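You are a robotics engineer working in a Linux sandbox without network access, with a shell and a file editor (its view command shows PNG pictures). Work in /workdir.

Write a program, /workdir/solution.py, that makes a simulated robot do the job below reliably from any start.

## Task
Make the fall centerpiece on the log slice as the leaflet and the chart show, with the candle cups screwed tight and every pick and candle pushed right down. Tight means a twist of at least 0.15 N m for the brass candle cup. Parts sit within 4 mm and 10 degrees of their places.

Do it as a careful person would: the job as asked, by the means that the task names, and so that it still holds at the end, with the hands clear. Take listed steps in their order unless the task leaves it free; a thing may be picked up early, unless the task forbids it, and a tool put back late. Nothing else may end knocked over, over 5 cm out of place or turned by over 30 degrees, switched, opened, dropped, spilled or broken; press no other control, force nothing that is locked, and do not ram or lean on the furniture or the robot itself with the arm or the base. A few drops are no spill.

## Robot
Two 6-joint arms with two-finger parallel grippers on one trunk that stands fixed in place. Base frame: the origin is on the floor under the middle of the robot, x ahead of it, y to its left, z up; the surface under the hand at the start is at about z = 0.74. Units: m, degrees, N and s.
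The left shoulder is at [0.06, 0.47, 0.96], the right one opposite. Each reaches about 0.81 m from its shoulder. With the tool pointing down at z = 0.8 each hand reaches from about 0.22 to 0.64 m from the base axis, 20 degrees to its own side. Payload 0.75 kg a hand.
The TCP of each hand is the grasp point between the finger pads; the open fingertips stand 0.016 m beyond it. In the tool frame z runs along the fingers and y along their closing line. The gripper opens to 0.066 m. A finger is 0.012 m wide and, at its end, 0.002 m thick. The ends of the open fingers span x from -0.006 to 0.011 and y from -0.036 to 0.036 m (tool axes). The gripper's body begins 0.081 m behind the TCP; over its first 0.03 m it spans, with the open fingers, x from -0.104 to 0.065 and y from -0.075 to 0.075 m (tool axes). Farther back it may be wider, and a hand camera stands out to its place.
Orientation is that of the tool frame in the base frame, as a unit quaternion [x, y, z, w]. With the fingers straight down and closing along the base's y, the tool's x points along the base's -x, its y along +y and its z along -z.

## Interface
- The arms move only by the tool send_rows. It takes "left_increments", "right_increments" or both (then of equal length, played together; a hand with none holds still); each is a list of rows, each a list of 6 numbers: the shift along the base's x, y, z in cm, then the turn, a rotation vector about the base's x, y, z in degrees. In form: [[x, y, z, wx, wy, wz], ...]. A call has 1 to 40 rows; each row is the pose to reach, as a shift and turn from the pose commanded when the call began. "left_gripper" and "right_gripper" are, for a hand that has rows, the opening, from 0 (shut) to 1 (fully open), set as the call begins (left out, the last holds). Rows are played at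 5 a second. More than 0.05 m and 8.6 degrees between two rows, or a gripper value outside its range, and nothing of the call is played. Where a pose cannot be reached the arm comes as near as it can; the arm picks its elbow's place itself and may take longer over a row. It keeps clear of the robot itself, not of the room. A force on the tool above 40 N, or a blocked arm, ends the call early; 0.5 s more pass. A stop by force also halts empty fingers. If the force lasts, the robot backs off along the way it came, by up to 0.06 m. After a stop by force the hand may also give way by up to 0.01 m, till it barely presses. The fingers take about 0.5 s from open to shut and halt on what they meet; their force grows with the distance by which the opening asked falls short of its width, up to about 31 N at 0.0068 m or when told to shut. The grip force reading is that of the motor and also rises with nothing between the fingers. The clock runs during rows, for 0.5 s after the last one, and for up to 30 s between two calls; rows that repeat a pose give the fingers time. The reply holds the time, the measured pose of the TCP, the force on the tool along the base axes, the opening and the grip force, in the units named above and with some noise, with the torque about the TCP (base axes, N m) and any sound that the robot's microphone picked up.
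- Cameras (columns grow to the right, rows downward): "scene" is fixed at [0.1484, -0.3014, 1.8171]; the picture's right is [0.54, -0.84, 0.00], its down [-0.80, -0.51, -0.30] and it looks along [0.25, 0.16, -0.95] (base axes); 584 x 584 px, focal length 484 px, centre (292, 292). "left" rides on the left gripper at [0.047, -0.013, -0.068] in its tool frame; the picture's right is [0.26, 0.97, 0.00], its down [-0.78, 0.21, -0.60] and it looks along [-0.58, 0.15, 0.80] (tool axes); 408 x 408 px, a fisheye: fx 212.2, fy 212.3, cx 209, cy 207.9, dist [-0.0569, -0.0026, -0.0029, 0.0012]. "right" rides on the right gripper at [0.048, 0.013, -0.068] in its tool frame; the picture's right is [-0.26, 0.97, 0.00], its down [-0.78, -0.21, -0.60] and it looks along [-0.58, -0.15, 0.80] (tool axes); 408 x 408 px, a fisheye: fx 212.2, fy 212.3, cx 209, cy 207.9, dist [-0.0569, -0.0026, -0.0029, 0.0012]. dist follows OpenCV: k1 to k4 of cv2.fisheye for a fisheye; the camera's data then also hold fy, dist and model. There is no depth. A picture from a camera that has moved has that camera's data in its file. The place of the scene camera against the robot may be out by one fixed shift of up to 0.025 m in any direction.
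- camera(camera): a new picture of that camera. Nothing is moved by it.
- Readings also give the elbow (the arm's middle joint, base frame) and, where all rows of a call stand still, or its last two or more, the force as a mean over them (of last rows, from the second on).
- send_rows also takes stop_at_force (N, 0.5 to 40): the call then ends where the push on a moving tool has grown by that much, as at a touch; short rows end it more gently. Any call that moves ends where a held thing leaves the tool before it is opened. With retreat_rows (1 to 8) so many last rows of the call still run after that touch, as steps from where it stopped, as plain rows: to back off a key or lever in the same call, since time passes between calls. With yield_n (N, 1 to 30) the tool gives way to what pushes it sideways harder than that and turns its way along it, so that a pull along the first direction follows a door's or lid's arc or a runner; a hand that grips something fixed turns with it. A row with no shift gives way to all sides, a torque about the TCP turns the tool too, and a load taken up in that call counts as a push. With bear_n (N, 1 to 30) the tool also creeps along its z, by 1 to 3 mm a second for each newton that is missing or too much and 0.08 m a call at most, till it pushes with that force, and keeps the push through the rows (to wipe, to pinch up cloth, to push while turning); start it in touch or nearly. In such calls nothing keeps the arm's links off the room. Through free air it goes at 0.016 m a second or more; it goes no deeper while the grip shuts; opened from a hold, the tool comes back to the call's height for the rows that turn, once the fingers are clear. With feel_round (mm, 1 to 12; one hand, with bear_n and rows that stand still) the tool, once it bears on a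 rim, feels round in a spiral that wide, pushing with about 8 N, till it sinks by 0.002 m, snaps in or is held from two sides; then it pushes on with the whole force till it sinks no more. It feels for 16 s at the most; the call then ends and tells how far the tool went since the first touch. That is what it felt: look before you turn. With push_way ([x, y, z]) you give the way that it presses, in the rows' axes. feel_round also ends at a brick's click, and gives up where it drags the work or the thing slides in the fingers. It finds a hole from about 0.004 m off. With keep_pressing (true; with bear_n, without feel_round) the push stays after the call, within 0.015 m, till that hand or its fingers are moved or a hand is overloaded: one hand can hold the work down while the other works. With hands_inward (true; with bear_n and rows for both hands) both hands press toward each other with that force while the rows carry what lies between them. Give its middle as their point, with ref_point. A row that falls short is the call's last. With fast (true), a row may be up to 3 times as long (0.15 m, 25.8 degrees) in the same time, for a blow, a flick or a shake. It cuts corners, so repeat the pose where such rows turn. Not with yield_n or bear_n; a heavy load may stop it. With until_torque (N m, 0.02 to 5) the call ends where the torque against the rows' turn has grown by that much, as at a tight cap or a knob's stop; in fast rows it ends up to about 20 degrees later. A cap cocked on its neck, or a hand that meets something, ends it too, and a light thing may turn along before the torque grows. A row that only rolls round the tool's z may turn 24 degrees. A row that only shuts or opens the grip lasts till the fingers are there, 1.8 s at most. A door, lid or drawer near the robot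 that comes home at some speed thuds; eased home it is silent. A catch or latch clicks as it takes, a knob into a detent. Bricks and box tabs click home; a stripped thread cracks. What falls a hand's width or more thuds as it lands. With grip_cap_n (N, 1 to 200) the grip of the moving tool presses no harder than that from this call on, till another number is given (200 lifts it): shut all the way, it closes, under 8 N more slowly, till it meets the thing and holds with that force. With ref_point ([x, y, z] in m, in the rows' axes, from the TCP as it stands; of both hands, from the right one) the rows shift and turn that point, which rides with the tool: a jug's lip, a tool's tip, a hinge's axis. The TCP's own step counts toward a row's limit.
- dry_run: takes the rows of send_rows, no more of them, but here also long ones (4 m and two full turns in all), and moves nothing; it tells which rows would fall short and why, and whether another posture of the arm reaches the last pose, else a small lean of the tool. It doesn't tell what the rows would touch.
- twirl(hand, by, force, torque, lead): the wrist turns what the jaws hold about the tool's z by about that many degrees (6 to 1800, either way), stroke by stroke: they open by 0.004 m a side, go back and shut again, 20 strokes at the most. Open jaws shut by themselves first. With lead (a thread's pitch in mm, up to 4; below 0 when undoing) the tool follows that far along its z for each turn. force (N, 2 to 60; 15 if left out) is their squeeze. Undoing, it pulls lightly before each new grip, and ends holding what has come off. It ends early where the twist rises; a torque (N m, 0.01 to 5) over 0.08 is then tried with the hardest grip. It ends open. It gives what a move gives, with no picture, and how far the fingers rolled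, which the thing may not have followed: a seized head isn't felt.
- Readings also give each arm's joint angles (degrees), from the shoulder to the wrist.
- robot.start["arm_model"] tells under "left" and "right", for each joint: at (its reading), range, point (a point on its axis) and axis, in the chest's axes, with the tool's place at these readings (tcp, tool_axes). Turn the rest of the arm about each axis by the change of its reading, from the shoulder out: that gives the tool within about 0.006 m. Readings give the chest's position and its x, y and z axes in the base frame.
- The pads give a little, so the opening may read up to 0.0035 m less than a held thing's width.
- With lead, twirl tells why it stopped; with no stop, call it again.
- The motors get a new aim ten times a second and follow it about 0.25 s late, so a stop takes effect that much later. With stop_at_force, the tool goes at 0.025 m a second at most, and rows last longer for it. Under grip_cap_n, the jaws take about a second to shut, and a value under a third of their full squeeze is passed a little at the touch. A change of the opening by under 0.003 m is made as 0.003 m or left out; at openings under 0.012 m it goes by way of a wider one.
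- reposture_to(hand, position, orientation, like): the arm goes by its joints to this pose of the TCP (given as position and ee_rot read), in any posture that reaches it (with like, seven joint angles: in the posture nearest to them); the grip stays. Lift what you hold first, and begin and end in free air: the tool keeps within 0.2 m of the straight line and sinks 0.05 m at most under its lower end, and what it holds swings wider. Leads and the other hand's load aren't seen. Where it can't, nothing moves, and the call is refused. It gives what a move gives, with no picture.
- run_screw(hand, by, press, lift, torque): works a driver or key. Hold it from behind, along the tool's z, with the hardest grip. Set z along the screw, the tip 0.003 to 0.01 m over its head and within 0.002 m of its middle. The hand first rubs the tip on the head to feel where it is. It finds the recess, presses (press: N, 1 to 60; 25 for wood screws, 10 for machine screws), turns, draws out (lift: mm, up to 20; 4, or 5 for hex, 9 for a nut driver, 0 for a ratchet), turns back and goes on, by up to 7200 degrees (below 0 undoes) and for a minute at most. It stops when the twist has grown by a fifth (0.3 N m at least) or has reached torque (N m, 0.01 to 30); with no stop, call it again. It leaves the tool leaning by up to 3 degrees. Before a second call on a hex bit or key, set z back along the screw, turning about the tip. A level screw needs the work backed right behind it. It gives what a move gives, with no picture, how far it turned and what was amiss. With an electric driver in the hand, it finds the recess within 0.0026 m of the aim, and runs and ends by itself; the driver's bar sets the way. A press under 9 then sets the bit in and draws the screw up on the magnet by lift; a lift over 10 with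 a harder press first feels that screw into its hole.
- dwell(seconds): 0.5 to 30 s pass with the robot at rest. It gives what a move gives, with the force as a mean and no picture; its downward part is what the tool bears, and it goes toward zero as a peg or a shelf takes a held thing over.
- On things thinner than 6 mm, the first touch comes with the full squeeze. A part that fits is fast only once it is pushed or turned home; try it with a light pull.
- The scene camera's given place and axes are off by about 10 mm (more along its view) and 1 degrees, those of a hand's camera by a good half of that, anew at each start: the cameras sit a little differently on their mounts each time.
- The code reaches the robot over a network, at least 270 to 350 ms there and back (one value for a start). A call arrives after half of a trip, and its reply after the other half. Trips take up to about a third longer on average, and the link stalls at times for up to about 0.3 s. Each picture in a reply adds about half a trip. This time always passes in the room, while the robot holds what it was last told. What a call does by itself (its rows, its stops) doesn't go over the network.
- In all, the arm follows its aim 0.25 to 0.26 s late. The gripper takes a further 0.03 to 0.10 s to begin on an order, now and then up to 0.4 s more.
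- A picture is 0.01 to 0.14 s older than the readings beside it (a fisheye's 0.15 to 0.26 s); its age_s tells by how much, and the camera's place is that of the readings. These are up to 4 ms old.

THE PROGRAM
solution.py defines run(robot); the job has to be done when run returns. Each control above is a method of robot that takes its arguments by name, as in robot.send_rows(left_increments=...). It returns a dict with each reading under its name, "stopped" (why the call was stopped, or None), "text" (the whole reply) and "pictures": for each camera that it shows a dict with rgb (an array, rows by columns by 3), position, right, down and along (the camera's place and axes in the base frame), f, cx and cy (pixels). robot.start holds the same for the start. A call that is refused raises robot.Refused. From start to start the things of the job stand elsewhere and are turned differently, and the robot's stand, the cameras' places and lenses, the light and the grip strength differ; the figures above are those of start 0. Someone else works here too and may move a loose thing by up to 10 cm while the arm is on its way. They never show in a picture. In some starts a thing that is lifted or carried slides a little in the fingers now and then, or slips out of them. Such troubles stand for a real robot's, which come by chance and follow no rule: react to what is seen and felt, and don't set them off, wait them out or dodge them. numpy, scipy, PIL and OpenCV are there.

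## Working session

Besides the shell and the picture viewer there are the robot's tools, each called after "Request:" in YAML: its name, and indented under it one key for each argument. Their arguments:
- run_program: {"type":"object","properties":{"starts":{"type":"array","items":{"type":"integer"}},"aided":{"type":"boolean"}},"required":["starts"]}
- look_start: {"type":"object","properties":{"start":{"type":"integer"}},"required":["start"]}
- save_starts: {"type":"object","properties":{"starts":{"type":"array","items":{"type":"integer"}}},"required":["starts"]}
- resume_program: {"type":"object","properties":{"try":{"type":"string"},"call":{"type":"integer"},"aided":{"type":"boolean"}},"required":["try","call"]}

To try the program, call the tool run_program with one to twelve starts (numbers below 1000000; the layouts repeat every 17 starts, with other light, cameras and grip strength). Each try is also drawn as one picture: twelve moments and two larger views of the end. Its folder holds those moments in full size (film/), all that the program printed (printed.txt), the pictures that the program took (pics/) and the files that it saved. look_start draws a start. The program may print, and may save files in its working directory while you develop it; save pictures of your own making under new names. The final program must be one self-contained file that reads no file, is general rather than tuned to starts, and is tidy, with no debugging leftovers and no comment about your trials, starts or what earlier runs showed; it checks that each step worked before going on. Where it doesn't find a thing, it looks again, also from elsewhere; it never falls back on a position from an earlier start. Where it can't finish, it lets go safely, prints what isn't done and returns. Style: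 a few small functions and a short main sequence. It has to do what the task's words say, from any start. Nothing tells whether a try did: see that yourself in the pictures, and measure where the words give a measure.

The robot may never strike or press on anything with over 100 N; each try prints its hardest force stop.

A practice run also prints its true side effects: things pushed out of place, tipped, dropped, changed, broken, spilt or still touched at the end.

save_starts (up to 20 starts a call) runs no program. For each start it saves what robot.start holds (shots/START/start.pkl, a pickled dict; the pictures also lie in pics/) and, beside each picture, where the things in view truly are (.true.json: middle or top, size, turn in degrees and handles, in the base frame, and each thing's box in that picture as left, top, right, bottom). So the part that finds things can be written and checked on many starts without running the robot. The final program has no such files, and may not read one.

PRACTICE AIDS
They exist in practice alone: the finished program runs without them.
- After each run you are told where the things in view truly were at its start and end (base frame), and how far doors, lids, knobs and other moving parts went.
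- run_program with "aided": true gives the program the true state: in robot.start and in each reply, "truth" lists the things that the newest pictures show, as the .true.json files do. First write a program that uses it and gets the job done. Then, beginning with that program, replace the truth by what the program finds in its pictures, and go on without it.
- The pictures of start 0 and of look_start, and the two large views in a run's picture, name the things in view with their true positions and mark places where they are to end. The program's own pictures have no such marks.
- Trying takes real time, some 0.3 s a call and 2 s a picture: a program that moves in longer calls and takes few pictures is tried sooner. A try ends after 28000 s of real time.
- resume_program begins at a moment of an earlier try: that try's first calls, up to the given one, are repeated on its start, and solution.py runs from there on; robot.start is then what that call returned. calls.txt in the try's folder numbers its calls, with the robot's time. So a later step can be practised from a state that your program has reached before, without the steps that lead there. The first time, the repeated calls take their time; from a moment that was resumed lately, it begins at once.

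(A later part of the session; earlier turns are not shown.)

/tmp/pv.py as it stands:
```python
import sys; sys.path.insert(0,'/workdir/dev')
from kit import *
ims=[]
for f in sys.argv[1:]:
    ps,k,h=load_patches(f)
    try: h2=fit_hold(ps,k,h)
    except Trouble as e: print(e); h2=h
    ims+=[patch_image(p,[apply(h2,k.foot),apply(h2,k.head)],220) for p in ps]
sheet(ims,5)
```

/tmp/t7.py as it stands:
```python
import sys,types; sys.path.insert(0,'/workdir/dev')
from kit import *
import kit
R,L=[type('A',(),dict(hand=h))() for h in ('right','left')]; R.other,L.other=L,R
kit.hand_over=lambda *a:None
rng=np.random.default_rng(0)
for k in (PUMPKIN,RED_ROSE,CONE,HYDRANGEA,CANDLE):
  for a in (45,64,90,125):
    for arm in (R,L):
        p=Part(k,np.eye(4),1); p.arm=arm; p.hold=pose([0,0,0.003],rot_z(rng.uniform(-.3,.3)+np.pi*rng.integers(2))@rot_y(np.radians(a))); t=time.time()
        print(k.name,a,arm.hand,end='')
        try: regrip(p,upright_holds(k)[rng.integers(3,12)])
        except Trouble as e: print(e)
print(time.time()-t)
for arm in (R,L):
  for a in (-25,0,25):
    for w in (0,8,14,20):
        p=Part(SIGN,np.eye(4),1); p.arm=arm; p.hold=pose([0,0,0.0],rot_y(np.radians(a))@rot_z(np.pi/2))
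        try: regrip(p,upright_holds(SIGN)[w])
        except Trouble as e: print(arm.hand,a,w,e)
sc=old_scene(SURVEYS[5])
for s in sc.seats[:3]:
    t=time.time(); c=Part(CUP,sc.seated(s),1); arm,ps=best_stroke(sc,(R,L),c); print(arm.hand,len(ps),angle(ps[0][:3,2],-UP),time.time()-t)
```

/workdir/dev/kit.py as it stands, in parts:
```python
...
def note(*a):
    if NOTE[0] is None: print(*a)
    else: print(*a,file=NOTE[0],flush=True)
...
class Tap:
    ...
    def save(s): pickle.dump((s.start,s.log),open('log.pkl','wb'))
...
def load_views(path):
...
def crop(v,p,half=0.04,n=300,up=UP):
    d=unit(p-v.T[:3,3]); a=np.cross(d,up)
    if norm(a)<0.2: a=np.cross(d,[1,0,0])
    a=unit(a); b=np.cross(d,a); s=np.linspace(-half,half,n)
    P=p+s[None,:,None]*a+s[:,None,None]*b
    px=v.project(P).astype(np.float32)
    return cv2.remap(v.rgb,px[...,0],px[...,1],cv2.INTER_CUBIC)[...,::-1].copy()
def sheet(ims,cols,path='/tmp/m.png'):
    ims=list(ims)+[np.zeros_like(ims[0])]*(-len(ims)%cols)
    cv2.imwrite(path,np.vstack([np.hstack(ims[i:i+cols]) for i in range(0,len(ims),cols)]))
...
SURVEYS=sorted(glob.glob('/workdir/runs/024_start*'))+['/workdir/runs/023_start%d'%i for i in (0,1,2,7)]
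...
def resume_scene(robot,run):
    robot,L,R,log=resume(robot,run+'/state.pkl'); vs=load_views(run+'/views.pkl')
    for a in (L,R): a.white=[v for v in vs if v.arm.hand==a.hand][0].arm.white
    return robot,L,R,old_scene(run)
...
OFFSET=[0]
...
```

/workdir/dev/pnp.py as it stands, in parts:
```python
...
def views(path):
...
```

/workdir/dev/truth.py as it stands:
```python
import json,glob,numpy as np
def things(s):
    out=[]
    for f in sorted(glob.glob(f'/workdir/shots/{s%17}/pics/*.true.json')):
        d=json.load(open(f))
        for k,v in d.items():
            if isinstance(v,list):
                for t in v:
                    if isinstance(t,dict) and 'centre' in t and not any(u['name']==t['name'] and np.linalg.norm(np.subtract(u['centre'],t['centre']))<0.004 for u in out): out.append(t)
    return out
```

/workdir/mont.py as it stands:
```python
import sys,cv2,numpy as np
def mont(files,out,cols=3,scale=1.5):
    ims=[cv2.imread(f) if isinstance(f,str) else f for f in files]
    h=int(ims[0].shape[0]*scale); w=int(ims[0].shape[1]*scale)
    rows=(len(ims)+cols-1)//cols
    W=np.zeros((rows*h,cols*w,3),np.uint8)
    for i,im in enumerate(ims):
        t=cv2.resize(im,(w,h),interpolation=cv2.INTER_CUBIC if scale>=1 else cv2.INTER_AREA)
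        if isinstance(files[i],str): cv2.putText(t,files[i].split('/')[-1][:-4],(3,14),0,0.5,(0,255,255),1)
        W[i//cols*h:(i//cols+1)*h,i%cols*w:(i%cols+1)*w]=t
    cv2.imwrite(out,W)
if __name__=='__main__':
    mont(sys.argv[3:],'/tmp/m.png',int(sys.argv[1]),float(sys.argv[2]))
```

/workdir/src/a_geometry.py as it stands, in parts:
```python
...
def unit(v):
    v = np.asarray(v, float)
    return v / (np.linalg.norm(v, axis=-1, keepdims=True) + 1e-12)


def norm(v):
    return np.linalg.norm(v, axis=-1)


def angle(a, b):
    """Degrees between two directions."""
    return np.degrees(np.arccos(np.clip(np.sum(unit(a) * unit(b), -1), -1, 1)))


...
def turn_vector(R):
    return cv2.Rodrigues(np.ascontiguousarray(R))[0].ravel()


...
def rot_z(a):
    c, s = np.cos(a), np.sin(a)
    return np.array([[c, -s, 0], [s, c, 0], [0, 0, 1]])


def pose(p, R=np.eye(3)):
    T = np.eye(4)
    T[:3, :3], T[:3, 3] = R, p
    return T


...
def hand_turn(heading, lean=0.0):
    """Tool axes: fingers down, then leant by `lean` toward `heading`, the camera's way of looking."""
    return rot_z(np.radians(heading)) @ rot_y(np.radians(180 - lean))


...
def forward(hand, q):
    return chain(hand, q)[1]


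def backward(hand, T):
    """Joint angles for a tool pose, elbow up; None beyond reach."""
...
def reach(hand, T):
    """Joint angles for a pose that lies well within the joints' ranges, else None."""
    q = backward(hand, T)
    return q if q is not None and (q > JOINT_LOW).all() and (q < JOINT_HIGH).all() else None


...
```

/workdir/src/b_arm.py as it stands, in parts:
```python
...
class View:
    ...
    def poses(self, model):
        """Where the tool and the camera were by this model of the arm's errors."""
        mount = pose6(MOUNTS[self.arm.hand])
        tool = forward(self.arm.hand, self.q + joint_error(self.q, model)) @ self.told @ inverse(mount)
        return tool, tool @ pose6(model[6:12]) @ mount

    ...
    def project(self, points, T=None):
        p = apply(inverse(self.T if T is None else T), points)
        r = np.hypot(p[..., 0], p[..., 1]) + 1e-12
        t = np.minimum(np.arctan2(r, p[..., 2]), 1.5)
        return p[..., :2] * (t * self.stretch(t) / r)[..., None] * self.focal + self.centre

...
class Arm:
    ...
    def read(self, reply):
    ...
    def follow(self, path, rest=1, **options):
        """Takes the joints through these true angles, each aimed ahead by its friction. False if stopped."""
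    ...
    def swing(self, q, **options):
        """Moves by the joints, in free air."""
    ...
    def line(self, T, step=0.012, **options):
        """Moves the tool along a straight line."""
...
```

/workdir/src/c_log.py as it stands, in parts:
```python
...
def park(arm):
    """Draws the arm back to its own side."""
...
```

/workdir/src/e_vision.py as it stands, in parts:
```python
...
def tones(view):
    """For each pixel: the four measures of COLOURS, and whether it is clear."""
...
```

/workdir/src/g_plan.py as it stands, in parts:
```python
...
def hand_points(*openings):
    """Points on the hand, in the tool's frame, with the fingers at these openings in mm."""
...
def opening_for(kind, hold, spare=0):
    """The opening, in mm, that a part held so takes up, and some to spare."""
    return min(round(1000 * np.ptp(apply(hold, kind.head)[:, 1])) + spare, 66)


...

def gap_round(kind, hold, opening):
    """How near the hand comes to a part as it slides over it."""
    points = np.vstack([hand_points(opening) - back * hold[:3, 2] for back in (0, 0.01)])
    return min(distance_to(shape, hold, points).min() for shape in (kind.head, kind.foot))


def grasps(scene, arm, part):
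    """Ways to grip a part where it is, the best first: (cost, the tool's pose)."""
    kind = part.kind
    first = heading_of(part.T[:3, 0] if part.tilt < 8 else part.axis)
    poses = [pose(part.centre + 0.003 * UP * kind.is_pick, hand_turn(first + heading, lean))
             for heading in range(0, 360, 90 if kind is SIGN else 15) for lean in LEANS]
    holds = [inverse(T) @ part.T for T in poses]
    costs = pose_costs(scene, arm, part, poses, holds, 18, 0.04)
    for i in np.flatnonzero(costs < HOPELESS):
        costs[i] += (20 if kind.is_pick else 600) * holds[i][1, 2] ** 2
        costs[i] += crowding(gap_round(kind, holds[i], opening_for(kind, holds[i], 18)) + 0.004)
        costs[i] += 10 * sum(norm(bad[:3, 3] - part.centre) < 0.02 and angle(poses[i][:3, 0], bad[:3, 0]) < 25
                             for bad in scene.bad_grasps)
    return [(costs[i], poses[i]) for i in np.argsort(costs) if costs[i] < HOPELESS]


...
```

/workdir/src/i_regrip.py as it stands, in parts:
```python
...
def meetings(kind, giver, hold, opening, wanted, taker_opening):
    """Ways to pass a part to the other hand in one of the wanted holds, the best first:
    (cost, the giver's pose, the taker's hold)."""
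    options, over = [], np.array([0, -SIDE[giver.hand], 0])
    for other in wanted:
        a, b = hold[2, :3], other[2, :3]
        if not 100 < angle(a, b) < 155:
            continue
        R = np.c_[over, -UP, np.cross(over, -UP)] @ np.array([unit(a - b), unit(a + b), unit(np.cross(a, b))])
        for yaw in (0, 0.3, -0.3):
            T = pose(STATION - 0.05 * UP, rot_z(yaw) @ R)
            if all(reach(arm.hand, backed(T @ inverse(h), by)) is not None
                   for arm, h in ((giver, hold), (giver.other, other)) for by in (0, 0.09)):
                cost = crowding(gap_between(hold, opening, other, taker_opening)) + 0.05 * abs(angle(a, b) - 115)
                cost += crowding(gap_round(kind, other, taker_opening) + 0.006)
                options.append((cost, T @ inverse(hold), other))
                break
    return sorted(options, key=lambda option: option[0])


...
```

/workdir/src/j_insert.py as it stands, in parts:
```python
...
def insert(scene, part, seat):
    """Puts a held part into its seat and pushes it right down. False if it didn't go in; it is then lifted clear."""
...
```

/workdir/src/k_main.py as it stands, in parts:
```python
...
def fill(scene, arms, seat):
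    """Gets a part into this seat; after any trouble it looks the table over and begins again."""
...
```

```bash
cd /workdir; cat > dev/ed.py <<'E'
def sub(p,a,b):
    p='/workdir/src/'+p if '/' not in p else p
    s=open(p).read(); assert s.count(a)==1,(p,s.count(a),a); open(p,'w').write(s.replace(a,b))
E
python3 - <<'E'
import sys; sys.path.insert(0,'/workdir/dev')
from ed import sub
sub('g_plan.py','''def gap_round(kind, hold, opening):
    """How near the hand comes to a part as it slides over it."""
    points = np.vstack([hand_points(opening) - back * hold[:3, 2] for back in (0, 0.01)])''','''def gap_round(kind, hold, opening, way=UP):
    """How near the hand comes to a part as it slides over it along `way`, a direction in the tool's axes."""
    points = np.vstack([hand_points(opening) - back * way for back in (0, 0.01)])''')
sub('g_plan.py','opening_for(kind, holds[i], 18)) + 0.004)','opening_for(kind, holds[i], 18), -poses[i][2, :3]) + 0.004)')
sub('i_regrip.py','gap_round(kind, other, taker_opening) + 0.006','gap_round(kind, other, taker_opening) + 0.004')
E
python3 /tmp/t7.py | head -34 | cut -c1-45 | awk 'NR%2'
cat > solution.py <<'E'
import sys,traceback; sys.path.insert(0,'/workdir/dev')
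import kit
def run(robot):
    robot=kit.Tap(robot)
    try: kit.run(robot)
    except Exception: kit.note(traceback.format_exc()); print('EXC',traceback.format_exc()[-200:])
    finally: robot.save()
E
cat > /tmp/sol_regrip.py <<'E'
import sys,re,traceback; sys.path.insert(0,'/workdir/dev')
from kit import *
import kit
def run(robot):
    robot,L,R,sc=resume_scene(robot,'/workdir/runs/024_start15'); kit.OFFSET[0]=138
    try:
        for kind,n in ((CUP,0),(RED_ROSE,1),(CANDLE,0)):
            seat=[s for s in sc.seats if s.kind is kind][n]
            fill(sc,(R,L),seat)
    except Exception: note(traceback.format_exc())
    finally: robot.save()
E
cp solution.py /tmp/sol_full.py; cp /tmp/sol_regrip.py solution.py
```

```text
pumpkin 45 right  regrip 0.2551341581271551 1
pumpkin 64 right  regrip 0.19353165988805826 
pumpkin 90 right  regrip 0.16402782430983862 
pumpkin 125 right  regrip 1.2032274687932314 
red rose 45 right  regrip 0.0393820241630074 
red rose 64 right  regrip 0.06690398945382654
red rose 90 right  regrip 0.12394939409682522
red rose 125 right  regrip 0.935234276515964 
pine cone 45 right  regrip 0.0393820241630081
pine cone 64 right  regrip 0.0827363839857746
pine cone 90 right  regrip 0.0973107631284712
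pine cone 125 right  regrip 2.862501688449864
hydrangea 45 right  regrip 0.2228029854877935
hydrangea 64 right  regrip 0.1612004872486966
hydrangea 90 right  regrip 0.1316966516704770
hydrangea 125 right  regrip 2.933469547196351
candle 45 right  regrip 0.039382024163008116 
```

Request:
resume_program:
  try: "024_start15"
  call: 138
  aided: true

```text
start 15: the program ran to its end; ended at 393 s after 56 calls; force stops 0; side effects: none; picture: runs/027_start15/film.png
truly, at the start (base frame, m): drilled log slice middle [0.436, -0.062, 0.76], turned -91.0 degrees; green hydrangea pick middle [0.45, -0.298, 0.783], turned -90.0 degrees; orange pumpkin pick middle [0.45, -0.37, 0.782], turned -43.0 degrees; red rose pick middle [0.442, -0.547, 0.753], turned -51.0 degrees; pine cone pick middle [0.347, -0.286, 0.779], turned -109.0 degrees; orange pumpkin pick middle [0.237, -0.497, 0.774], turned -150.0 degrees; white rose pick middle [0.379, -0.371, 0.777], turned 145.0 degrees; white rose pick middle [0.38, 0.148, 0.777], turned -168.0 degrees; orange pumpkin pick middle [0.438, 0.424, 0.762], turned 63.0 degrees; pine cone pick middle [0.451, 0.147, 0.787], turned -74.0 degrees; red rose pick middle [0.334, 0.336, 0.753], turned -5.0 degrees; orange pumpkin pick middle [0.378, 0.22, 0.782], turned 20.0 degrees; green hydrangea pick middle [0.45, 0.22, 0.783], turned 67.0 degrees; little chalk sign middle [0.521, 0.22, 0.782], turned -90.0 degrees; yellow taper candle middle [0.522, -0.37, 0.807], turned -90.0 degrees; yellow taper candle middle [0.522, 0.148, 0.807], turned -90.0 degrees
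truly, at the end (base frame, m): drilled log slice middle [0.436, -0.062, 0.76], turned -91.0 degrees; green hydrangea pick middle [0.45, -0.298, 0.783], turned -90.0 degrees; orange pumpkin pick middle [0.45, -0.37, 0.782], turned -43.0 degrees; red rose pick middle [0.442, -0.547, 0.753], turned -51.0 degrees; pine cone pick middle [0.347, -0.286, 0.779], turned -109.0 degrees; orange pumpkin pick middle [0.237, -0.497, 0.774], turned -150.0 degrees; white rose pick middle [0.379, -0.371, 0.777], turned 145.0 degrees; white rose pick middle [0.38, 0.148, 0.777], turned -168.0 degrees; orange pumpkin pick middle [0.438, 0.424, 0.762], turned 63.0 degrees; pine cone pick middle [0.451, 0.147, 0.787], turned -74.0 degrees; red rose pick middle [0.334, 0.336, 0.753], turned -5.0 degrees; orange pumpkin pick middle [0.378, 0.22, 0.782], turned 20.0 degrees; green hydrangea pick middle [0.45, 0.22, 0.783], turned 67.0 degrees; little chalk sign middle [0.521, 0.22, 0.782], turned -90.0 degrees; yellow taper candle middle [0.522, -0.37, 0.807], turned -90.0 degrees; yellow taper candle middle [0.522, 0.148, 0.807], turned -90.0 degrees
```

```bash
cd /workdir; cat runs/027_start15/notes.txt runs/027_start15/printed.txt
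```

```text
plan candle cup right  [0.4 inf]
  there: likeness 0.92 change [-1.   0.3  0. ]
  at part p [ 227.6 -214.7  766.9] tilt 0.2 F [0.  0.1 1.4] Tq [-0.07, 0.02, 0.06] w 0.047 0.2 
  gripped p [ 227.3 -214.4  766.8] tilt 0.1 F [-0.7 -1.6  4. ] Tq [0.07, 0.03, -0.01] w 0.0274 24.2 
  lifted p [ 226.3 -216.7  801.5] tilt 0.9 F [-0.1 -1.  -3.2] Tq [0.02, -0.04, -0.02] w 0.0274 24.1 
  pre [ 0.4 -0.6  0.2] [-0.002 -0.003  1.   ]
   slack -1.4 mm
  hold: likeness 0.86 centre [ 1.6 -0.2  0.1] tip [ 1.3 -0.1 20.1] axis [-0.015  0.003  1.   ]
  holes [ 1  2  6  8  9 11 12] [0.6 0.8 0.3]
  poke [-0.7  0.2 -3.2] p [476.6 -58.  803.8] tilt 1.2 F [ 3.7  1.3 -3.9] Tq [-0.03, 0.12, 0.0] w 0.0276 24.3 
  pushed [-0.5  0.2 -3.4] p [476.8 -58.  803.6] tilt 1.2 F [0.5 0.2 4.6] Tq [-0.17, 0.14, -0.05] w 0.0274 23.9 
  there: likeness 0.91 change [-0.9  0.4  0. ]
  screw right 36 0.00011459665254114654
  there: likeness 0.92 change [-1.4 -0.8  0. ]
  grip p [478.3 -59.7 803.8] tilt 0.8 F [-3.1 -3.   1.5] Tq [0.04, -0.03, 0.03] w 0.0269 24.0 
  stroke 0 twist 0.07 p [478.7 -59.7 802.3] tilt 2.2 F [0.5 0.4 4.4] Tq [0.1, -0.12, 0.07] w 0.0269 23.8 
Traceback (most recent call last):
  File "solution.py", line 9, in run
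    fill(sc,(R,L),seat)
    ~~~~^^^^^^^^^^^^^^^
  File "/workdir/src/k_main.py", line 52, in fill
    screw(scene, arms, part)
    ~~~~~^^^^^^^^^^^^^^^^^^^
  File "/workdir/src/j_insert.py", line 147, in screw
    arm.follow(path[::-3][1:-1] + path[:1], rest=2)
    ~~~~~~~~~~^^^^^^^^^^^^^^^^^^^^^^^^^^^^^^^^^^^^^
  File "/workdir/src/b_arm.py", line 114, in follow
    reply = self.rows(rows, **options)
  File "/workdir/src/b_arm.py", line 93, in rows
    return self.do("send_rows", **options)
           ~~~~~~~^^^^^^^^^^^^^^^^^^^^^^^^
  File "/workdir/src/b_arm.py", line 84, in do
    reply = getattr(self.robot, control)(**arguments)
  File "/workdir/dev/kit.py", line 14, in f
    r=getattr(s._r,name)(**k); s.n+=name!='dry_run' or 1
Refused: row 1 steps farther than a row can; nothing moved
```

```bash
cd /workdir; python3 - <<'E'
import sys; sys.path.insert(0,'/workdir/dev')
from ed import sub
sub('j_insert.py','arm.follow(path[::-3][1:-1] + path[:1], rest=2)','arm.line(forward(arm.hand, path[-1])) and arm.follow(path[-2::-1], rest=2)')
E
ls runs/027_start15/pics; python3 mont.py 3 1 runs/027_start15/pics/1{4,5,6,7,8}*_right.png
```

```text
172_right.json
172_right.png
187_left.json
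187_left.png
189_left.json
189_left.png
191_left.json
191_left.png
193_left.json
193_left.png
196_left.json
196_left.png
202_right.json
202_right.png
215_right.json
215_right.png
219_right.json
219_right.png[ WARN:0@0.007] global loadsave.cpp:275 findDecoder imread_('runs/027_start15/pics/14*_right.png'): can't open/read file: check file path/integrity
[ WARN:0@0.007] global loadsave.cpp:275 findDecoder imread_('runs/027_start15/pics/15*_right.png'): can't open/read file: check file path/integrity
[ WARN:0@0.007] global loadsave.cpp:275 findDecoder imread_('runs/027_start15/pics/16*_right.png'): can't open/read file: check file path/integrity
[ WARN:0@0.012] global loadsave.cpp:275 findDecoder imread_('runs/027_start15/pics/18*_right.png'): can't open/read file: check file path/integrity
Traceback (most recent call last):
  File "/workdir/mont.py", line 13, in <module>
    mont(sys.argv[3:],'/tmp/m.png',int(sys.argv[1]),float(sys.argv[2]))
    ~~~~^^^^^^^^^^^^^^^^^^^^^^^^^^^^^^^^^^^^^^^^^^^^^^^^^^^^^^^^^^^^^^^
  File "/workdir/mont.py", line 4, in mont
    h=int(ims[0].shape[0]*scale); w=int(ims[0].shape[1]*scale)
          ^^^^^^^^^^^^
AttributeError: 'NoneType' object has no attribute 'shape'
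```

Request:
resume_program:
  try: "024_start15"
  call: 138
  aided: true

```text
start 15: the program ran to its end; ended at 706 s after 243 calls; force stops 0; side effects: cp base is still touched; picture: runs/028_start15/film.png
truly, at the start (base frame, m): drilled log slice middle [0.436, -0.062, 0.76], turned -91.0 degrees; green hydrangea pick middle [0.45, -0.298, 0.783], turned -90.0 degrees; orange pumpkin pick middle [0.45, -0.37, 0.782], turned -43.0 degrees; red rose pick middle [0.442, -0.547, 0.753], turned -51.0 degrees; pine cone pick middle [0.347, -0.286, 0.779], turned -109.0 degrees; orange pumpkin pick middle [0.237, -0.497, 0.774], turned -150.0 degrees; white rose pick middle [0.379, -0.371, 0.777], turned 145.0 degrees; white rose pick middle [0.38, 0.148, 0.777], turned -168.0 degrees; orange pumpkin pick middle [0.438, 0.424, 0.762], turned 63.0 degrees; pine cone pick middle [0.451, 0.147, 0.787], turned -74.0 degrees; red rose pick middle [0.334, 0.336, 0.753], turned -5.0 degrees; orange pumpkin pick middle [0.378, 0.22, 0.782], turned 20.0 degrees; green hydrangea pick middle [0.45, 0.22, 0.783], turned 67.0 degrees; little chalk sign middle [0.521, 0.22, 0.782], turned -90.0 degrees; yellow taper candle middle [0.522, -0.37, 0.807], turned -90.0 degrees; yellow taper candle middle [0.522, 0.148, 0.807], turned -90.0 degrees
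truly, at the end (base frame, m): drilled log slice middle [0.436, -0.062, 0.76], turned -92.0 degrees; green hydrangea pick middle [0.45, -0.298, 0.783], turned -90.0 degrees; orange pumpkin pick middle [0.45, -0.37, 0.782], turned -43.0 degrees; red rose pick middle [0.442, -0.547, 0.753], turned -51.0 degrees; pine cone pick middle [0.347, -0.286, 0.779], turned -109.0 degrees; orange pumpkin pick middle [0.237, -0.497, 0.774], turned -150.0 degrees; white rose pick middle [0.379, -0.371, 0.777], turned 145.0 degrees; white rose pick middle [0.38, 0.148, 0.777], turned -168.0 degrees; orange pumpkin pick middle [0.438, 0.424, 0.762], turned 63.0 degrees; pine cone pick middle [0.451, 0.147, 0.787], turned -74.0 degrees; red rose pick middle [0.334, 0.336, 0.753], turned -5.0 degrees; orange pumpkin pick middle [0.378, 0.22, 0.782], turned 20.0 degrees; green hydrangea pick middle [0.45, 0.22, 0.783], turned 67.0 degrees; little chalk sign middle [0.521, 0.22, 0.782], turned -90.0 degrees; yellow taper candle middle [0.522, -0.37, 0.807], turned -90.0 degrees; yellow taper candle middle [0.522, 0.148, 0.807], turned -90.0 degrees
Looking again, as the fingers met something beside the candle cup.
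```

```bash
cd /workdir; cut -c1-190 runs/028_start15/notes.txt | tail -n +11
```

```text
  gripped p [ 226.5 -212.6  762.6] tilt 0.7 F [0.2 0.1 7.4] Tq [-0.11, 0.08, 0.01] w 0.0274 24.4 
  lifted p [ 224.6 -213.4  801.8] tilt 0.9 F [ 0.3 -0.1 -3.1] Tq [0.05, -0.04, -0.01] w 0.0274 24.0 
  pre [-0.4 -0.6 -0.7] [0.005 0.003 1.   ]
   slack -1.1 mm
  hold: likeness 0.88 centre [ 2.2 -1.4 -4.8] tip [ 2.3 -0.3 15.2] axis [0.005 0.052 0.999]
  holes [5 6 7 8] [0.5 0.8 0.9]
  poke [ 0.6 -0.6 -2.3] p [478.5 -57.4 799.8] tilt 3.7 F [-4.3 -6.1  7.5] Tq [-0.09, 0.14, 0.03] w 0.0276 23.8 
  poke [-0.9  0.6  2. ] p [476.9 -56.2 804.1] tilt 3.6 F [0.4 0.1 8.4] Tq [-0.16, 0.07, -0.07] w 0.0274 24.3 
  poke [ 3.2 -0.9  2.4] p [480.9 -57.7 804.5] tilt 4.5 F [0.6 1.2 6.1] Tq [-0.06, 0.16, 0.01] w 0.0274 23.9 
  poke [-1.3 -1.3  2.2] p [476.6 -58.  804.3] tilt 3.6 F [-5.1 -5.4  6.6] Tq [-0.05, 0.08, 0.01] w 0.0274 24.1 
  poke [1.2 3.1 0.3] p [478.8 -53.9 802.4] tilt 4.6 F [-2.8 -2.2  6. ] Tq [-0.14, 0.17, -0.04] w 0.0274 24.6 
  poke [ 2.1 -0.7  2.5] p [479.7 -57.5 804.6] tilt 4.7 F [2.1 2.3 6.7] Tq [-0.04, 0.11, 0.02] w 0.0274 24.5 
  poke [ 0.5  2.  -2.6] p [478.1 -55.1 799.6] tilt 4.6 F [4.1 2.1 5.1] Tq [-0.02, 0.05, 0.0] w 0.0274 23.4 
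  pushed [ 0.5  2.  -2.6] p [478.1 -55.1 799.6] tilt 4.6 F [4.1 2.1 5.1] Tq [-0.02, 0.05, 0.0] w 0.0274 23.4 
  there: likeness 0.91 change [-0.4 -0.   0. ]
  screw right 36 0.00011459665254114654
  there: likeness 0.91 change [-1.3 -0.5  0. ]
  grip p [476.5 -60.5 802.5] tilt 0.1 F [-0.3  0.3  3.6] Tq [0.03, 0.14, 0.05] w 0.0274 23.6 
  stroke 0 twist 0.07 p [479.  -60.5 801.5] tilt 2.1 F [2.4 0.7 6.7] Tq [-0.08, -0.06, 0.07] w 0.027 22.5 
  grip p [477.2 -60.4 803.4] tilt 2.2 F [3.7 5.8 0. ] Tq [0.05, -0.06, -0.03] w 0.027 24.3 
  stroke 280 twist 0.08 p [478.9 -60.9 802.3] tilt 1.9 F [2.6 4.  6.4] Tq [0.08, -0.12, 0.08] w 0.0269 23.8 
Traceback (most recent call last):
  File "solution.py", line 9, in run
    fill(sc,(R,L),seat)
    ~~~~^^^^^^^^^^^^^^^
  File "/workdir/src/k_main.py", line 52, in fill
    screw(scene, arms, part)
    ~~~~~^^^^^^^^^^^^^^^^^^^
  File "/workdir/src/j_insert.py", line 147, in screw
    arm.line(forward(arm.hand, path[-1])) and arm.follow(path[-2::-1], rest=2)
                                              ~~~~~~~~~~^^^^^^^^^^^^^^^^^^^^^^
  File "/workdir/src/b_arm.py", line 114, in follow
    reply = self.rows(rows, **options)
  File "/workdir/src/b_arm.py", line 93, in rows
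    return self.do("send_rows", **options)
           ~~~~~~~^^^^^^^^^^^^^^^^^^^^^^^^
  File "/workdir/src/b_arm.py", line 84, in do
    reply = getattr(self.robot, control)(**arguments)
  File "/workdir/dev/kit.py", line 14, in f
    r=getattr(s._r,name)(**k); s.n+=name!='dry_run' or 1
Refused: row 1 steps farther than a row can; nothing moved
```

```bash
cd /workdir; cut -c1-420 runs/028_start15/notes.txt | head -10; ls runs/028_start15/pics | grep png | head -3; ls runs/028_start15/pics | grep png | tail -12 | tr '\n' ' '; P=runs/027_start15/pics; python3 mont.py 3 1 $P/172_right.png $P/187_left.png $P/191_left.png $P/202_right.png $P/215_right.png $P/219_right.png
```

```text
plan candle cup right  [0.4 inf]
  there: likeness 0.91 change [-1.1  0.2  0. ]
OUT OF REACH right hand out of reach, approached as far as the arm can: row 4 (row 4: the arm would meet the robot's body; short by 0.007 m and 0.0 degrees)
  met p [ 224.6 -217.2  781.6] tilt 1.4 F [0.3 0.2 1.5] Tq [-0.07, 0.04, 0.0] w 0.047 0.1 right hand out of reach, approached as far as the arm can: row 4 (row 4: the arm would meet the robot's body; short by 0.007 m and 0.0 degrees)
TROUBLE the fingers met something beside the candle cup
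survey hyd:97(444,222,807)t0 pum:97(374,221,797)t0 pum:97(450,-366,795)t0 hyd:96(449,-295,804)t0 red:95(444,-530,763)t78 can:93(515,293,836)t0 pum:92(237,-494,786)t0 pin:92(347,-283,797)t0 can:92(521,-366,835)t0 pum:91(439,427,772)t82 can:90(516,150,840)t0 pin:88(447,149,808)t0 red:86(329,350,764)t82 whi:86(377,-369,798)t0 can:82(305,-414,764)t0 can:80(228,-213,763)t0 whi:77(377,146,805)t0 can:77(262,151,767)t0 sig:6
SNAP 213 t=391 cpu=10
plan candle cup right  [ 0.6 57.5]
  there: likeness 0.92 change [-1.9  1.2  0. ]
  at part p [ 226.9 -213.1  762.9] tilt 0.3 F [ 0.3 -0.1  1.8] Tq [-0.03, -0.01, 0.0] w 0.047 0.1 
172_right.png
181_right.png
183_right.png
245_left.png 247_left.png 249_left.png 254_right.png 270_left.png 273_left.png 275_left.png 277_left.png 279_left.png 285_right.png 407_right.png 412_right.png 
```

View /tmp/m.png

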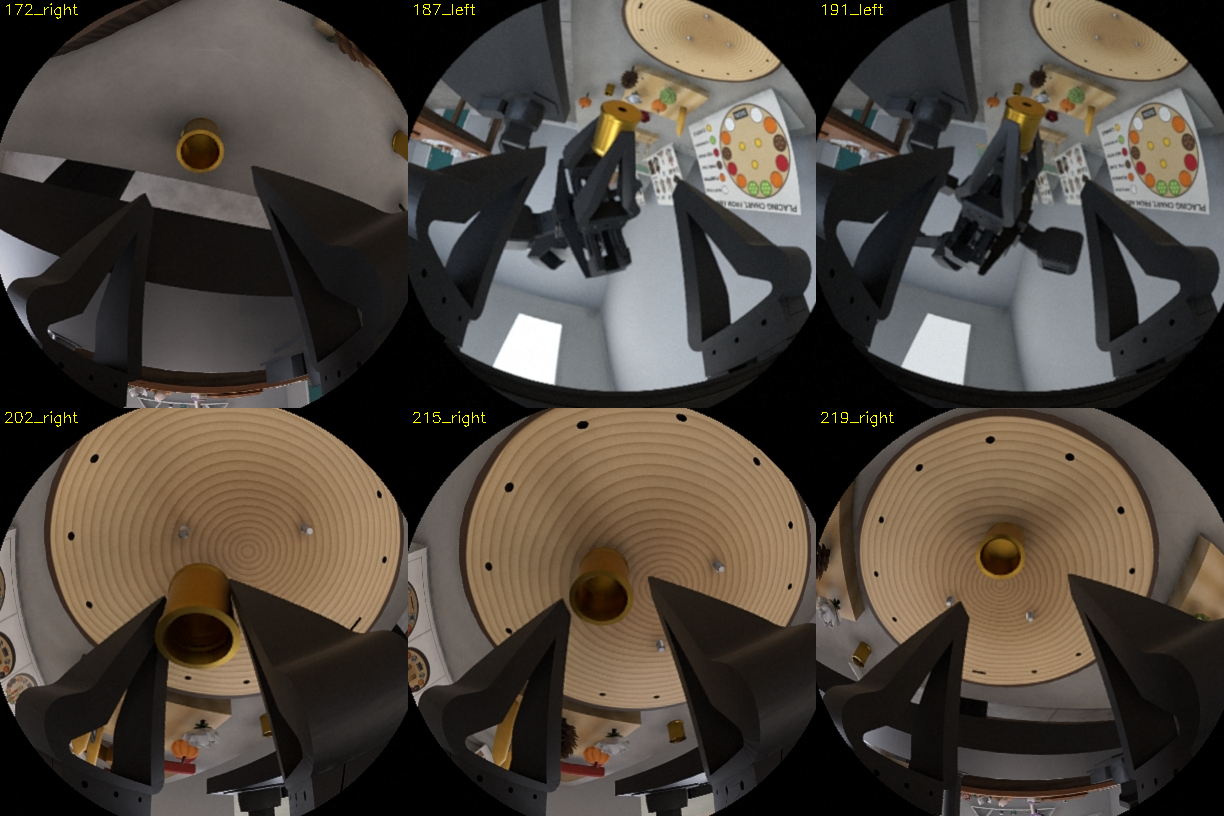

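```bash
cd /workdir; python3 /tmp/pv.py runs/027_start15/patch01.pkl runs/028_start15/patch01.pkl runs/028_start15/patch02.pkl
cat > solution.py <<'E'
import sys,re,traceback; sys.path.insert(0,'/workdir/dev')
from kit import *
import kit
def run(robot):
    robot,L,R,sc=resume_scene(robot,'/workdir/runs/024_start15'); out=[]
    try:
        park(L); park(R); R.swing(backward('right',pose([0.36,-0.2,0.95],hand_turn(0))),rest=3); S=forward('right',R.aim)
        for z in (0.76,0.86):
         for y in (-0.4,-0.3,-0.2,-0.1,0.0):
          for h,l in ((0,0),(90,0),(180,0),(45,0),(90,25),(0,25),(45,25),(-90,25),(180,25)):
            if z>0.8 and l: continue
            xs=np.arange(0.36,0.12,-0.01); Ts=[pose([x,y,z],hand_turn(h,l)) for x in xs]
            if reach('right',Ts[5]) is None: continue
            rows=[[float(v) for v in np.r_[100*(T[:3,3]-S[:3,3]),np.degrees(turn_vector(T[:3,:3]@S[:3,:3].T))]] for T in Ts]
            r=robot.dry_run(right_increments=rows); out.append((z,y,h,l,r['text'])); note(z,y,h,l,r['text'][:260].replace('\n',' '))
    except Exception: note(traceback.format_exc())
    finally: pickle.dump(out,open('guard.pkl','wb'))
E
```

```text
   slack -1.4 mm
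  hold: likeness 0.86 centre [ 1.6 -0.2  0.1] tip [ 1.3 -0.1 20.1] axis [-0.015  0.003  1.   ]
   slack -1.1 mm
  hold: likeness 0.88 centre [ 2.2 -1.4 -4.8] tip [ 2.3 -0.3 15.2] axis [0.005 0.052 0.999]Traceback (most recent call last):
  File "/tmp/pv.py", line 5, in <module>
    ps,k,h=load_patches(f)
           ~~~~~~~~~~~~^^^
  File "/workdir/dev/kit.py", line 83, in load_patches
    ps,n,hold=pickle.load(open(path,'rb')); out=[]
                          ~~~~^^^^^^^^^^^
FileNotFoundError: [Errno 2] No such file or directory: 'runs/028_start15/patch02.pkl'
```

View /tmp/m.png

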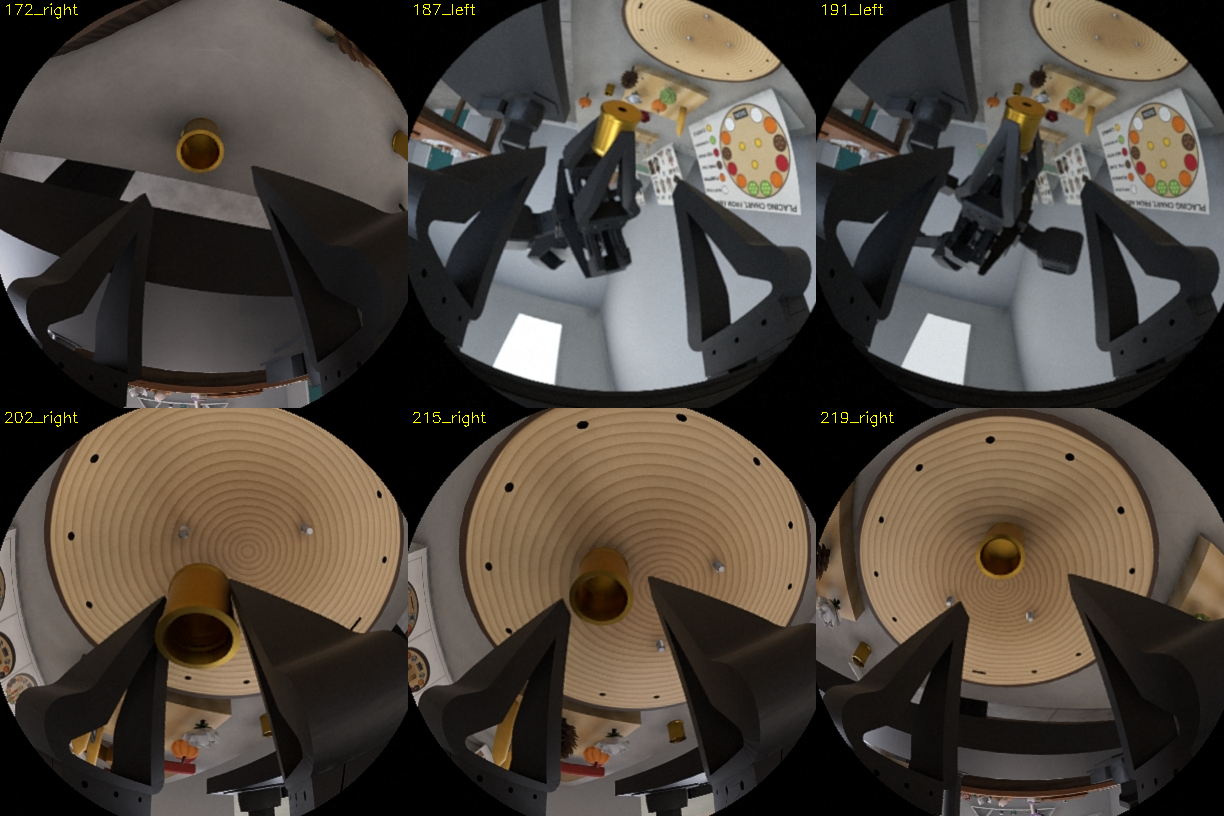

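Request:
resume_program:
  try: "024_start15"
  call: 138

```text
start 15: the program ran to its end; ended at 281 s after 60 calls; force stops 0; side effects: none; picture: runs/029_start15/film.png
truly, at the start (base frame, m): drilled log slice middle [0.436, -0.062, 0.76], turned -91.0 degrees; green hydrangea pick middle [0.45, -0.298, 0.783], turned -90.0 degrees; orange pumpkin pick middle [0.45, -0.37, 0.782], turned -43.0 degrees; red rose pick middle [0.442, -0.547, 0.753], turned -51.0 degrees; pine cone pick middle [0.347, -0.286, 0.779], turned -109.0 degrees; orange pumpkin pick middle [0.237, -0.497, 0.774], turned -150.0 degrees; white rose pick middle [0.379, -0.371, 0.777], turned 145.0 degrees; white rose pick middle [0.38, 0.148, 0.777], turned -168.0 degrees; orange pumpkin pick middle [0.438, 0.424, 0.762], turned 63.0 degrees; pine cone pick middle [0.451, 0.147, 0.787], turned -74.0 degrees; red rose pick middle [0.334, 0.336, 0.753], turned -5.0 degrees; orange pumpkin pick middle [0.378, 0.22, 0.782], turned 20.0 degrees; green hydrangea pick middle [0.45, 0.22, 0.783], turned 67.0 degrees; little chalk sign middle [0.521, 0.22, 0.782], turned -90.0 degrees; yellow taper candle middle [0.522, -0.37, 0.807], turned -90.0 degrees; yellow taper candle middle [0.522, 0.148, 0.807], turned -90.0 degrees
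truly, at the end (base frame, m): drilled log slice middle [0.436, -0.062, 0.76], turned -91.0 degrees; green hydrangea pick middle [0.45, -0.298, 0.783], turned -90.0 degrees; orange pumpkin pick middle [0.45, -0.37, 0.782], turned -43.0 degrees; red rose pick middle [0.442, -0.547, 0.753], turned -51.0 degrees; pine cone pick middle [0.347, -0.286, 0.779], turned -109.0 degrees; orange pumpkin pick middle [0.237, -0.497, 0.774], turned -150.0 degrees; white rose pick middle [0.379, -0.371, 0.777], turned 145.0 degrees; white rose pick middle [0.38, 0.148, 0.777], turned -168.0 degrees; orange pumpkin pick middle [0.438, 0.424, 0.762], turned 63.0 degrees; pine cone pick middle [0.451, 0.147, 0.787], turned -74.0 degrees; red rose pick middle [0.334, 0.336, 0.753], turned -5.0 degrees; orange pumpkin pick middle [0.378, 0.22, 0.782], turned 20.0 degrees; green hydrangea pick middle [0.45, 0.22, 0.783], turned 67.0 degrees; little chalk sign middle [0.521, 0.22, 0.782], turned -90.0 degrees; yellow taper candle middle [0.522, -0.37, 0.807], turned -90.0 degrees; yellow taper candle middle [0.522, 0.148, 0.807], turned -90.0 degrees
```

```bash
cd /workdir; python3 /tmp/pv.py runs/027_start15/patch01.pkl runs/028_start15/patch01.pkl; head -2 runs/029_start15/notes.txt; python3 - <<'E'
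import pickle,re
d=pickle.load(open('/workdir/runs/029_start15/guard.pkl','rb')); cur=None
print(d[20][4][:900])
for z,y,h,l,t in d:
    if (z,y)!=cur: print('\n',z,y,end=': '); cur=(z,y)
    m=re.search(r'rows? (\d+)[^()]*?(body|reach|joint|itself)',t)
    m0=re.search(r'rows? (\d+)',t)
    print('(%d,%d)'%(h,l),'%.2f'%(0.37-0.01*int(m0.group(1))) if m0 else '-', 'B' if 'body' in t else '',end=' ')
E
```

```text
   slack -1.4 mm
  hold: likeness 0.86 centre [ 1.6 -0.2  0.1] tip [ 1.3 -0.1 20.1] axis [-0.015  0.003  1.   ]
   slack -1.1 mm
  hold: likeness 0.88 centre [ 2.2 -1.4 -4.8] tip [ 2.3 -0.3 15.2] axis [0.005 0.052 0.999]
0.76 -0.4 0 0 right hand would fall short: row 14, 15, 16, 17, 18, 19, 20, 21, 22, 23, 24 (row 14: the arm would meet the robot's body; short by 0.006 m and 0.0 degrees; no clear posture reaches the last pose from here)
0.76 -0.4 90 0 right hand would fall short: row 14, 15, 16, 17, 18, 19, 20, 21, 22, 23, 24 (row 14: the arm would meet the robot's body; short by 0.009 m and 0.0 degrees; no clear posture reaches the last pose from here)
right hand would fall short: row 10, 11, 12, 13, 14, 15, 16, 17, 18, 19, 20, 21, 22, 23, 24 (row 10: the arm would meet the robot's body; short by 0.004 m and 0.0 degrees; no clear posture reaches the last pose from here)

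 0.76 -0.4: (0,0) 0.23 B (90,0) 0.23 B (180,0) 0.36  (45,0) 0.23 B (90,25) 0.25 B (45,25) 0.26 B (-90,25) 0.25 B 
 0.76 -0.3: (0,0) 0.23 B (90,0) 0.23 B (180,0) 0.36  (45,0) 0.23 B (90,25) 0.25 B (0,25) 0.27 B (-90,25) 0.25 B (180,25) 0.36  
 0.76 -0.2: (0,0) 0.23 B (90,0) 0.23 B (180,0) 0.36  (45,0) 0.23 B (90,25) 0.25 B (0,25) 0.27 B (-90,25) 0.25 B (180,25) 0.36  
 0.76 -0.1: (0,0) 0.23 B (90,0) 0.23 B (180,0) 0.36  (45,0) 0.23 B (90,25) 0.25 B (0,25) 0.27 B (-90,25) 0.25 B (180,25) 0.36  
 0.76 0.0: (0,0) 0.23 B (90,0) 0.23 B (180,0) 0.36  (45,0) 0.23 B (90,25) 0.25 B (0,25) 0.27 B (45,25) 0.26 B (180,25) 0.36  
 0.86 -0.4: (0,0) 0.17 B (90,0) 0.20 B (180,0) 0.36  (45,0) 0.16 B 
 0.86 -0.3: (0,0) -  (90,0) -  (180,0) 0.36  (45,0) -  
 0.86 -0.2: (0,0) -  (90,0) -  (180,0) 0.36  (45,0) -  
 0.86 -0.1: (0,0) -  (90,0) -  (180,0) 0.36  (45,0) -  
 0.86 0.0: (0,0) -  (90,0) -  (180,0) 0.36  (45,0) -  
```

View /tmp/m.png

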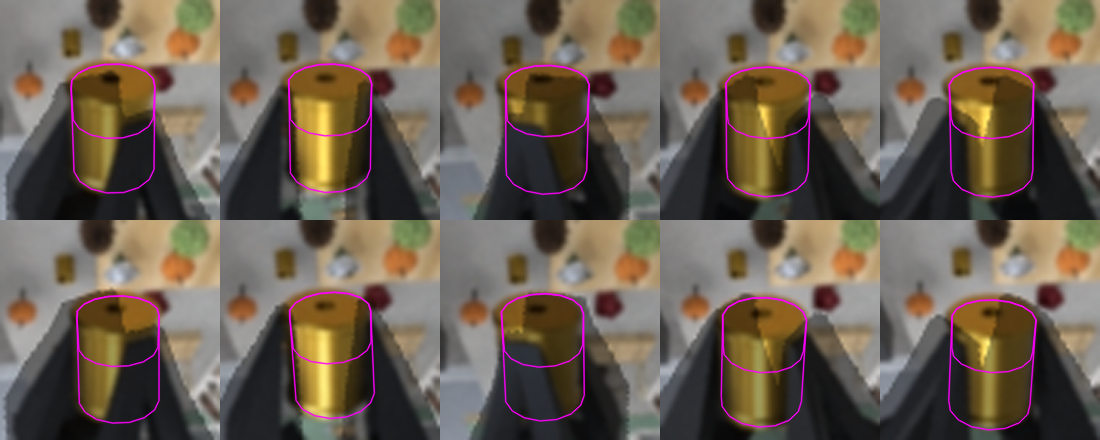

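```bash
cd /workdir; cat > /tmp/t8.py <<'E'
import sys; sys.path.insert(0,'/workdir/dev')
from kit import *
from truth import things
seen=set()
for s in (15,0,3):
  for t in things(s):
    k=(t['name'],t['tilt']>20)
    if k not in seen: seen.add(k); print(t['name'],t['size'],t['tilt'],t['foot_top_z'])
for run in SURVEYS:
    ps,r=pickle.load(open(run+'/parts.pkl','rb')); log=pickle.load(open(run+'/state.pkl','rb'))[2]
    z={}
    for n,T,l in ps:
        if angle(T[:3,2],-UP)<8: z.setdefault(n,[]).append(int(1000*T[2,3]))
    h=r[2]; print(run[-7:],z, np.bincount(np.rint((h[h<0.79]-0.74)/0.005).astype(int)))
E
python3 /tmp/t8.py
```

```text
drilled log slice [0.299, 0.299, 0.04] 0 [0.74, 0.78]
green hydrangea pick [0.045, 0.045, 0.069] 0 [0.748, 0.817]
orange pumpkin pick [0.043, 0.044, 0.067] 0 [0.748, 0.815]
red rose pick [0.05, 0.049, 0.058] 64 [0.713, 0.793]
pine cone pick [0.044, 0.044, 0.078] 0 [0.74, 0.818]
white rose pick [0.05, 0.049, 0.058] 2 [0.747, 0.807]
orange pumpkin pick [0.043, 0.044, 0.067] 97 [0.734, 0.789]
little chalk sign [0.058, 0.006, 0.067] 2 [0.748, 0.815]
yellow taper candle [0.021, 0.021, 0.119] 0 [0.748, 0.867]
red rose pick [0.05, 0.049, 0.058] 3 [0.746, 0.808]
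start10 {'pumpkin': [797, 795, 787, 785], 'red rose': [799], 'white rose': [799, 804], 'hydrangea': [805, 804], 'pine cone': [804], 'sign': [800], 'candle cup': [764, 762, 763], 'candle': [839, 835, 838]} [20582   614  1025  1148  1214  1515  1906  2372  1502   949]
start13 {'pumpkin': [794, 793, 785, 785], 'white rose': [796, 803], 'hydrangea': [804, 803], 'pine cone': [802, 806], 'sign': [795], 'candle cup': [762, 762, 761], 'candle': [823, 829, 837]} [20477   593   809  1130  1090  1761  2106  2386  1389   719]
start15 {'pumpkin': [797, 794, 786], 'white rose': [798, 805], 'hydrangea': [806, 803], 'pine cone': [796, 807], 'sign': [800], 'candle cup': [764, 768, 766], 'candle': [837, 835, 839]} [19662   496   971  1197  1158  1329  1536  2963  1507   660]
_start4 {'pumpkin': [793, 787, 784], 'white rose': [795, 803], 'hydrangea': [803, 804], 'pine cone': [803, 804], 'sign': [800], 'candle cup': [763, 760, 762], 'candle': [835, 832, 831]} [21157   613   848   934  1256  1572  1901  2330  1327   782]
_start8 {'pumpkin': [795, 794, 786], 'white rose': [798, 802], 'hydrangea': [804, 804], 'pine cone': [805, 805], 'sign': [798], 'candle cup': [763, 763, 766], 'candle': [832, 826, 836]} [20783   551   842  1107  1254  1617  1911  2550  1239   788]
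_start9 {'pumpkin': [795, 794, 786, 784], 'white rose': [797, 803], 'hydrangea': [805, 804], 'pine cone': [804, 805], 'sign': [800], 'candle cup': [762, 762, 760], 'candle': [824, 832, 831]} [22185   487   858  1036  1125  1416  1860  2178  1463   637]
_start0 {'pumpkin': [795, 795, 785, 785], 'red rose': [797], 'white rose': [799, 805], 'hydrangea': [804, 805], 'pine cone': [805, 805], 'sign': [799], 'candle cup': [764, 763, 765], 'candle': [836, 837, 837]} [18422   567   940  1315  1294  1464  1807  3000  1564   676]
_start1 {'pumpkin': [793, 791, 783, 781], 'white rose': [794, 800], 'hydrangea': [802, 802], 'pine cone': [804], 'sign': [797], 'candle cup': [761, 759, 760], 'candle': [835, 824, 834]} [21185   844  1090  1195  1324  1671  2028  2001  1116   787]
_start2 {'pumpkin': [796, 792, 786], 'white rose': [798, 801], 'hydrangea': [802, 803], 'pine cone': [803, 805], 'sign': [800], 'candle cup': [765, 764, 766], 'candle': [827, 837, 835]} [18758   497   978  1225  1374  1626  2230  2336  1375   695]
_start7 {'pumpkin': [794, 794, 784], 'red rose': [795], 'white rose': [798, 801], 'hydrangea': [804, 800], 'pine cone': [805, 804], 'sign': [797], 'candle cup': [762, 762, 762], 'candle': [834, 836, 838]} [20141   644   935  1121  1158  1551  1722  2336  1378   839]
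```

```bash
cd /workdir; cat > /tmp/t9.py <<'E'
import sys; sys.path.insert(0,'/workdir/dev')
from kit import *
ims=[]
for run in (SURVEYS[2],SURVEYS[6]):
    vs=load_views(run+'/views.pkl'); log=pickle.load(open(run+'/state.pkl','rb'))[2]
    c=[]
    for v in vs:
        d=unit((v.T[:3,3]-log[:3,3])*[1,1,0]); p=log[:3,3]+0.15*d-0.02*UP; px=v.project(p)
        if norm(px-v.centre)<175 and tones(v)[1][int(px[1]),int(px[0])]: c.append((angle(p-v.T[:3,3],-UP),v,p,d))
    for a,v,p,d in sorted(c,key=lambda x:-x[0])[:3]:
        im=crop(v,p,0.05,360); ax=unit(p-v.T[:3,3]); A=unit(np.cross(ax,UP)); B=np.cross(ax,A); D=norm(p-v.T[:3,3])
        for z,col in ((0.78,(255,0,255)),(0.74,(0,0,255)),(0.747,(0,255,0))):
            for t in np.radians(np.arange(-20,20,4)):
                P=np.r_[log[:2,3],z]+0.1495*rot_z(t)@d-v.T[:3,3]; u=np.array([P@A,P@B])*D/(P@ax)
                cv2.circle(im,tuple(np.rint((u+0.05)/0.1*359).astype(int)),1,col,-1)
        ims.append(im); print(a)
sheet(ims,3)
E
python3 /tmp/t9.py
```

```text
37.98009276781882
36.08308148154206
35.7825651166281
37.01340674142999
35.02444879078609
32.13208870660439
```

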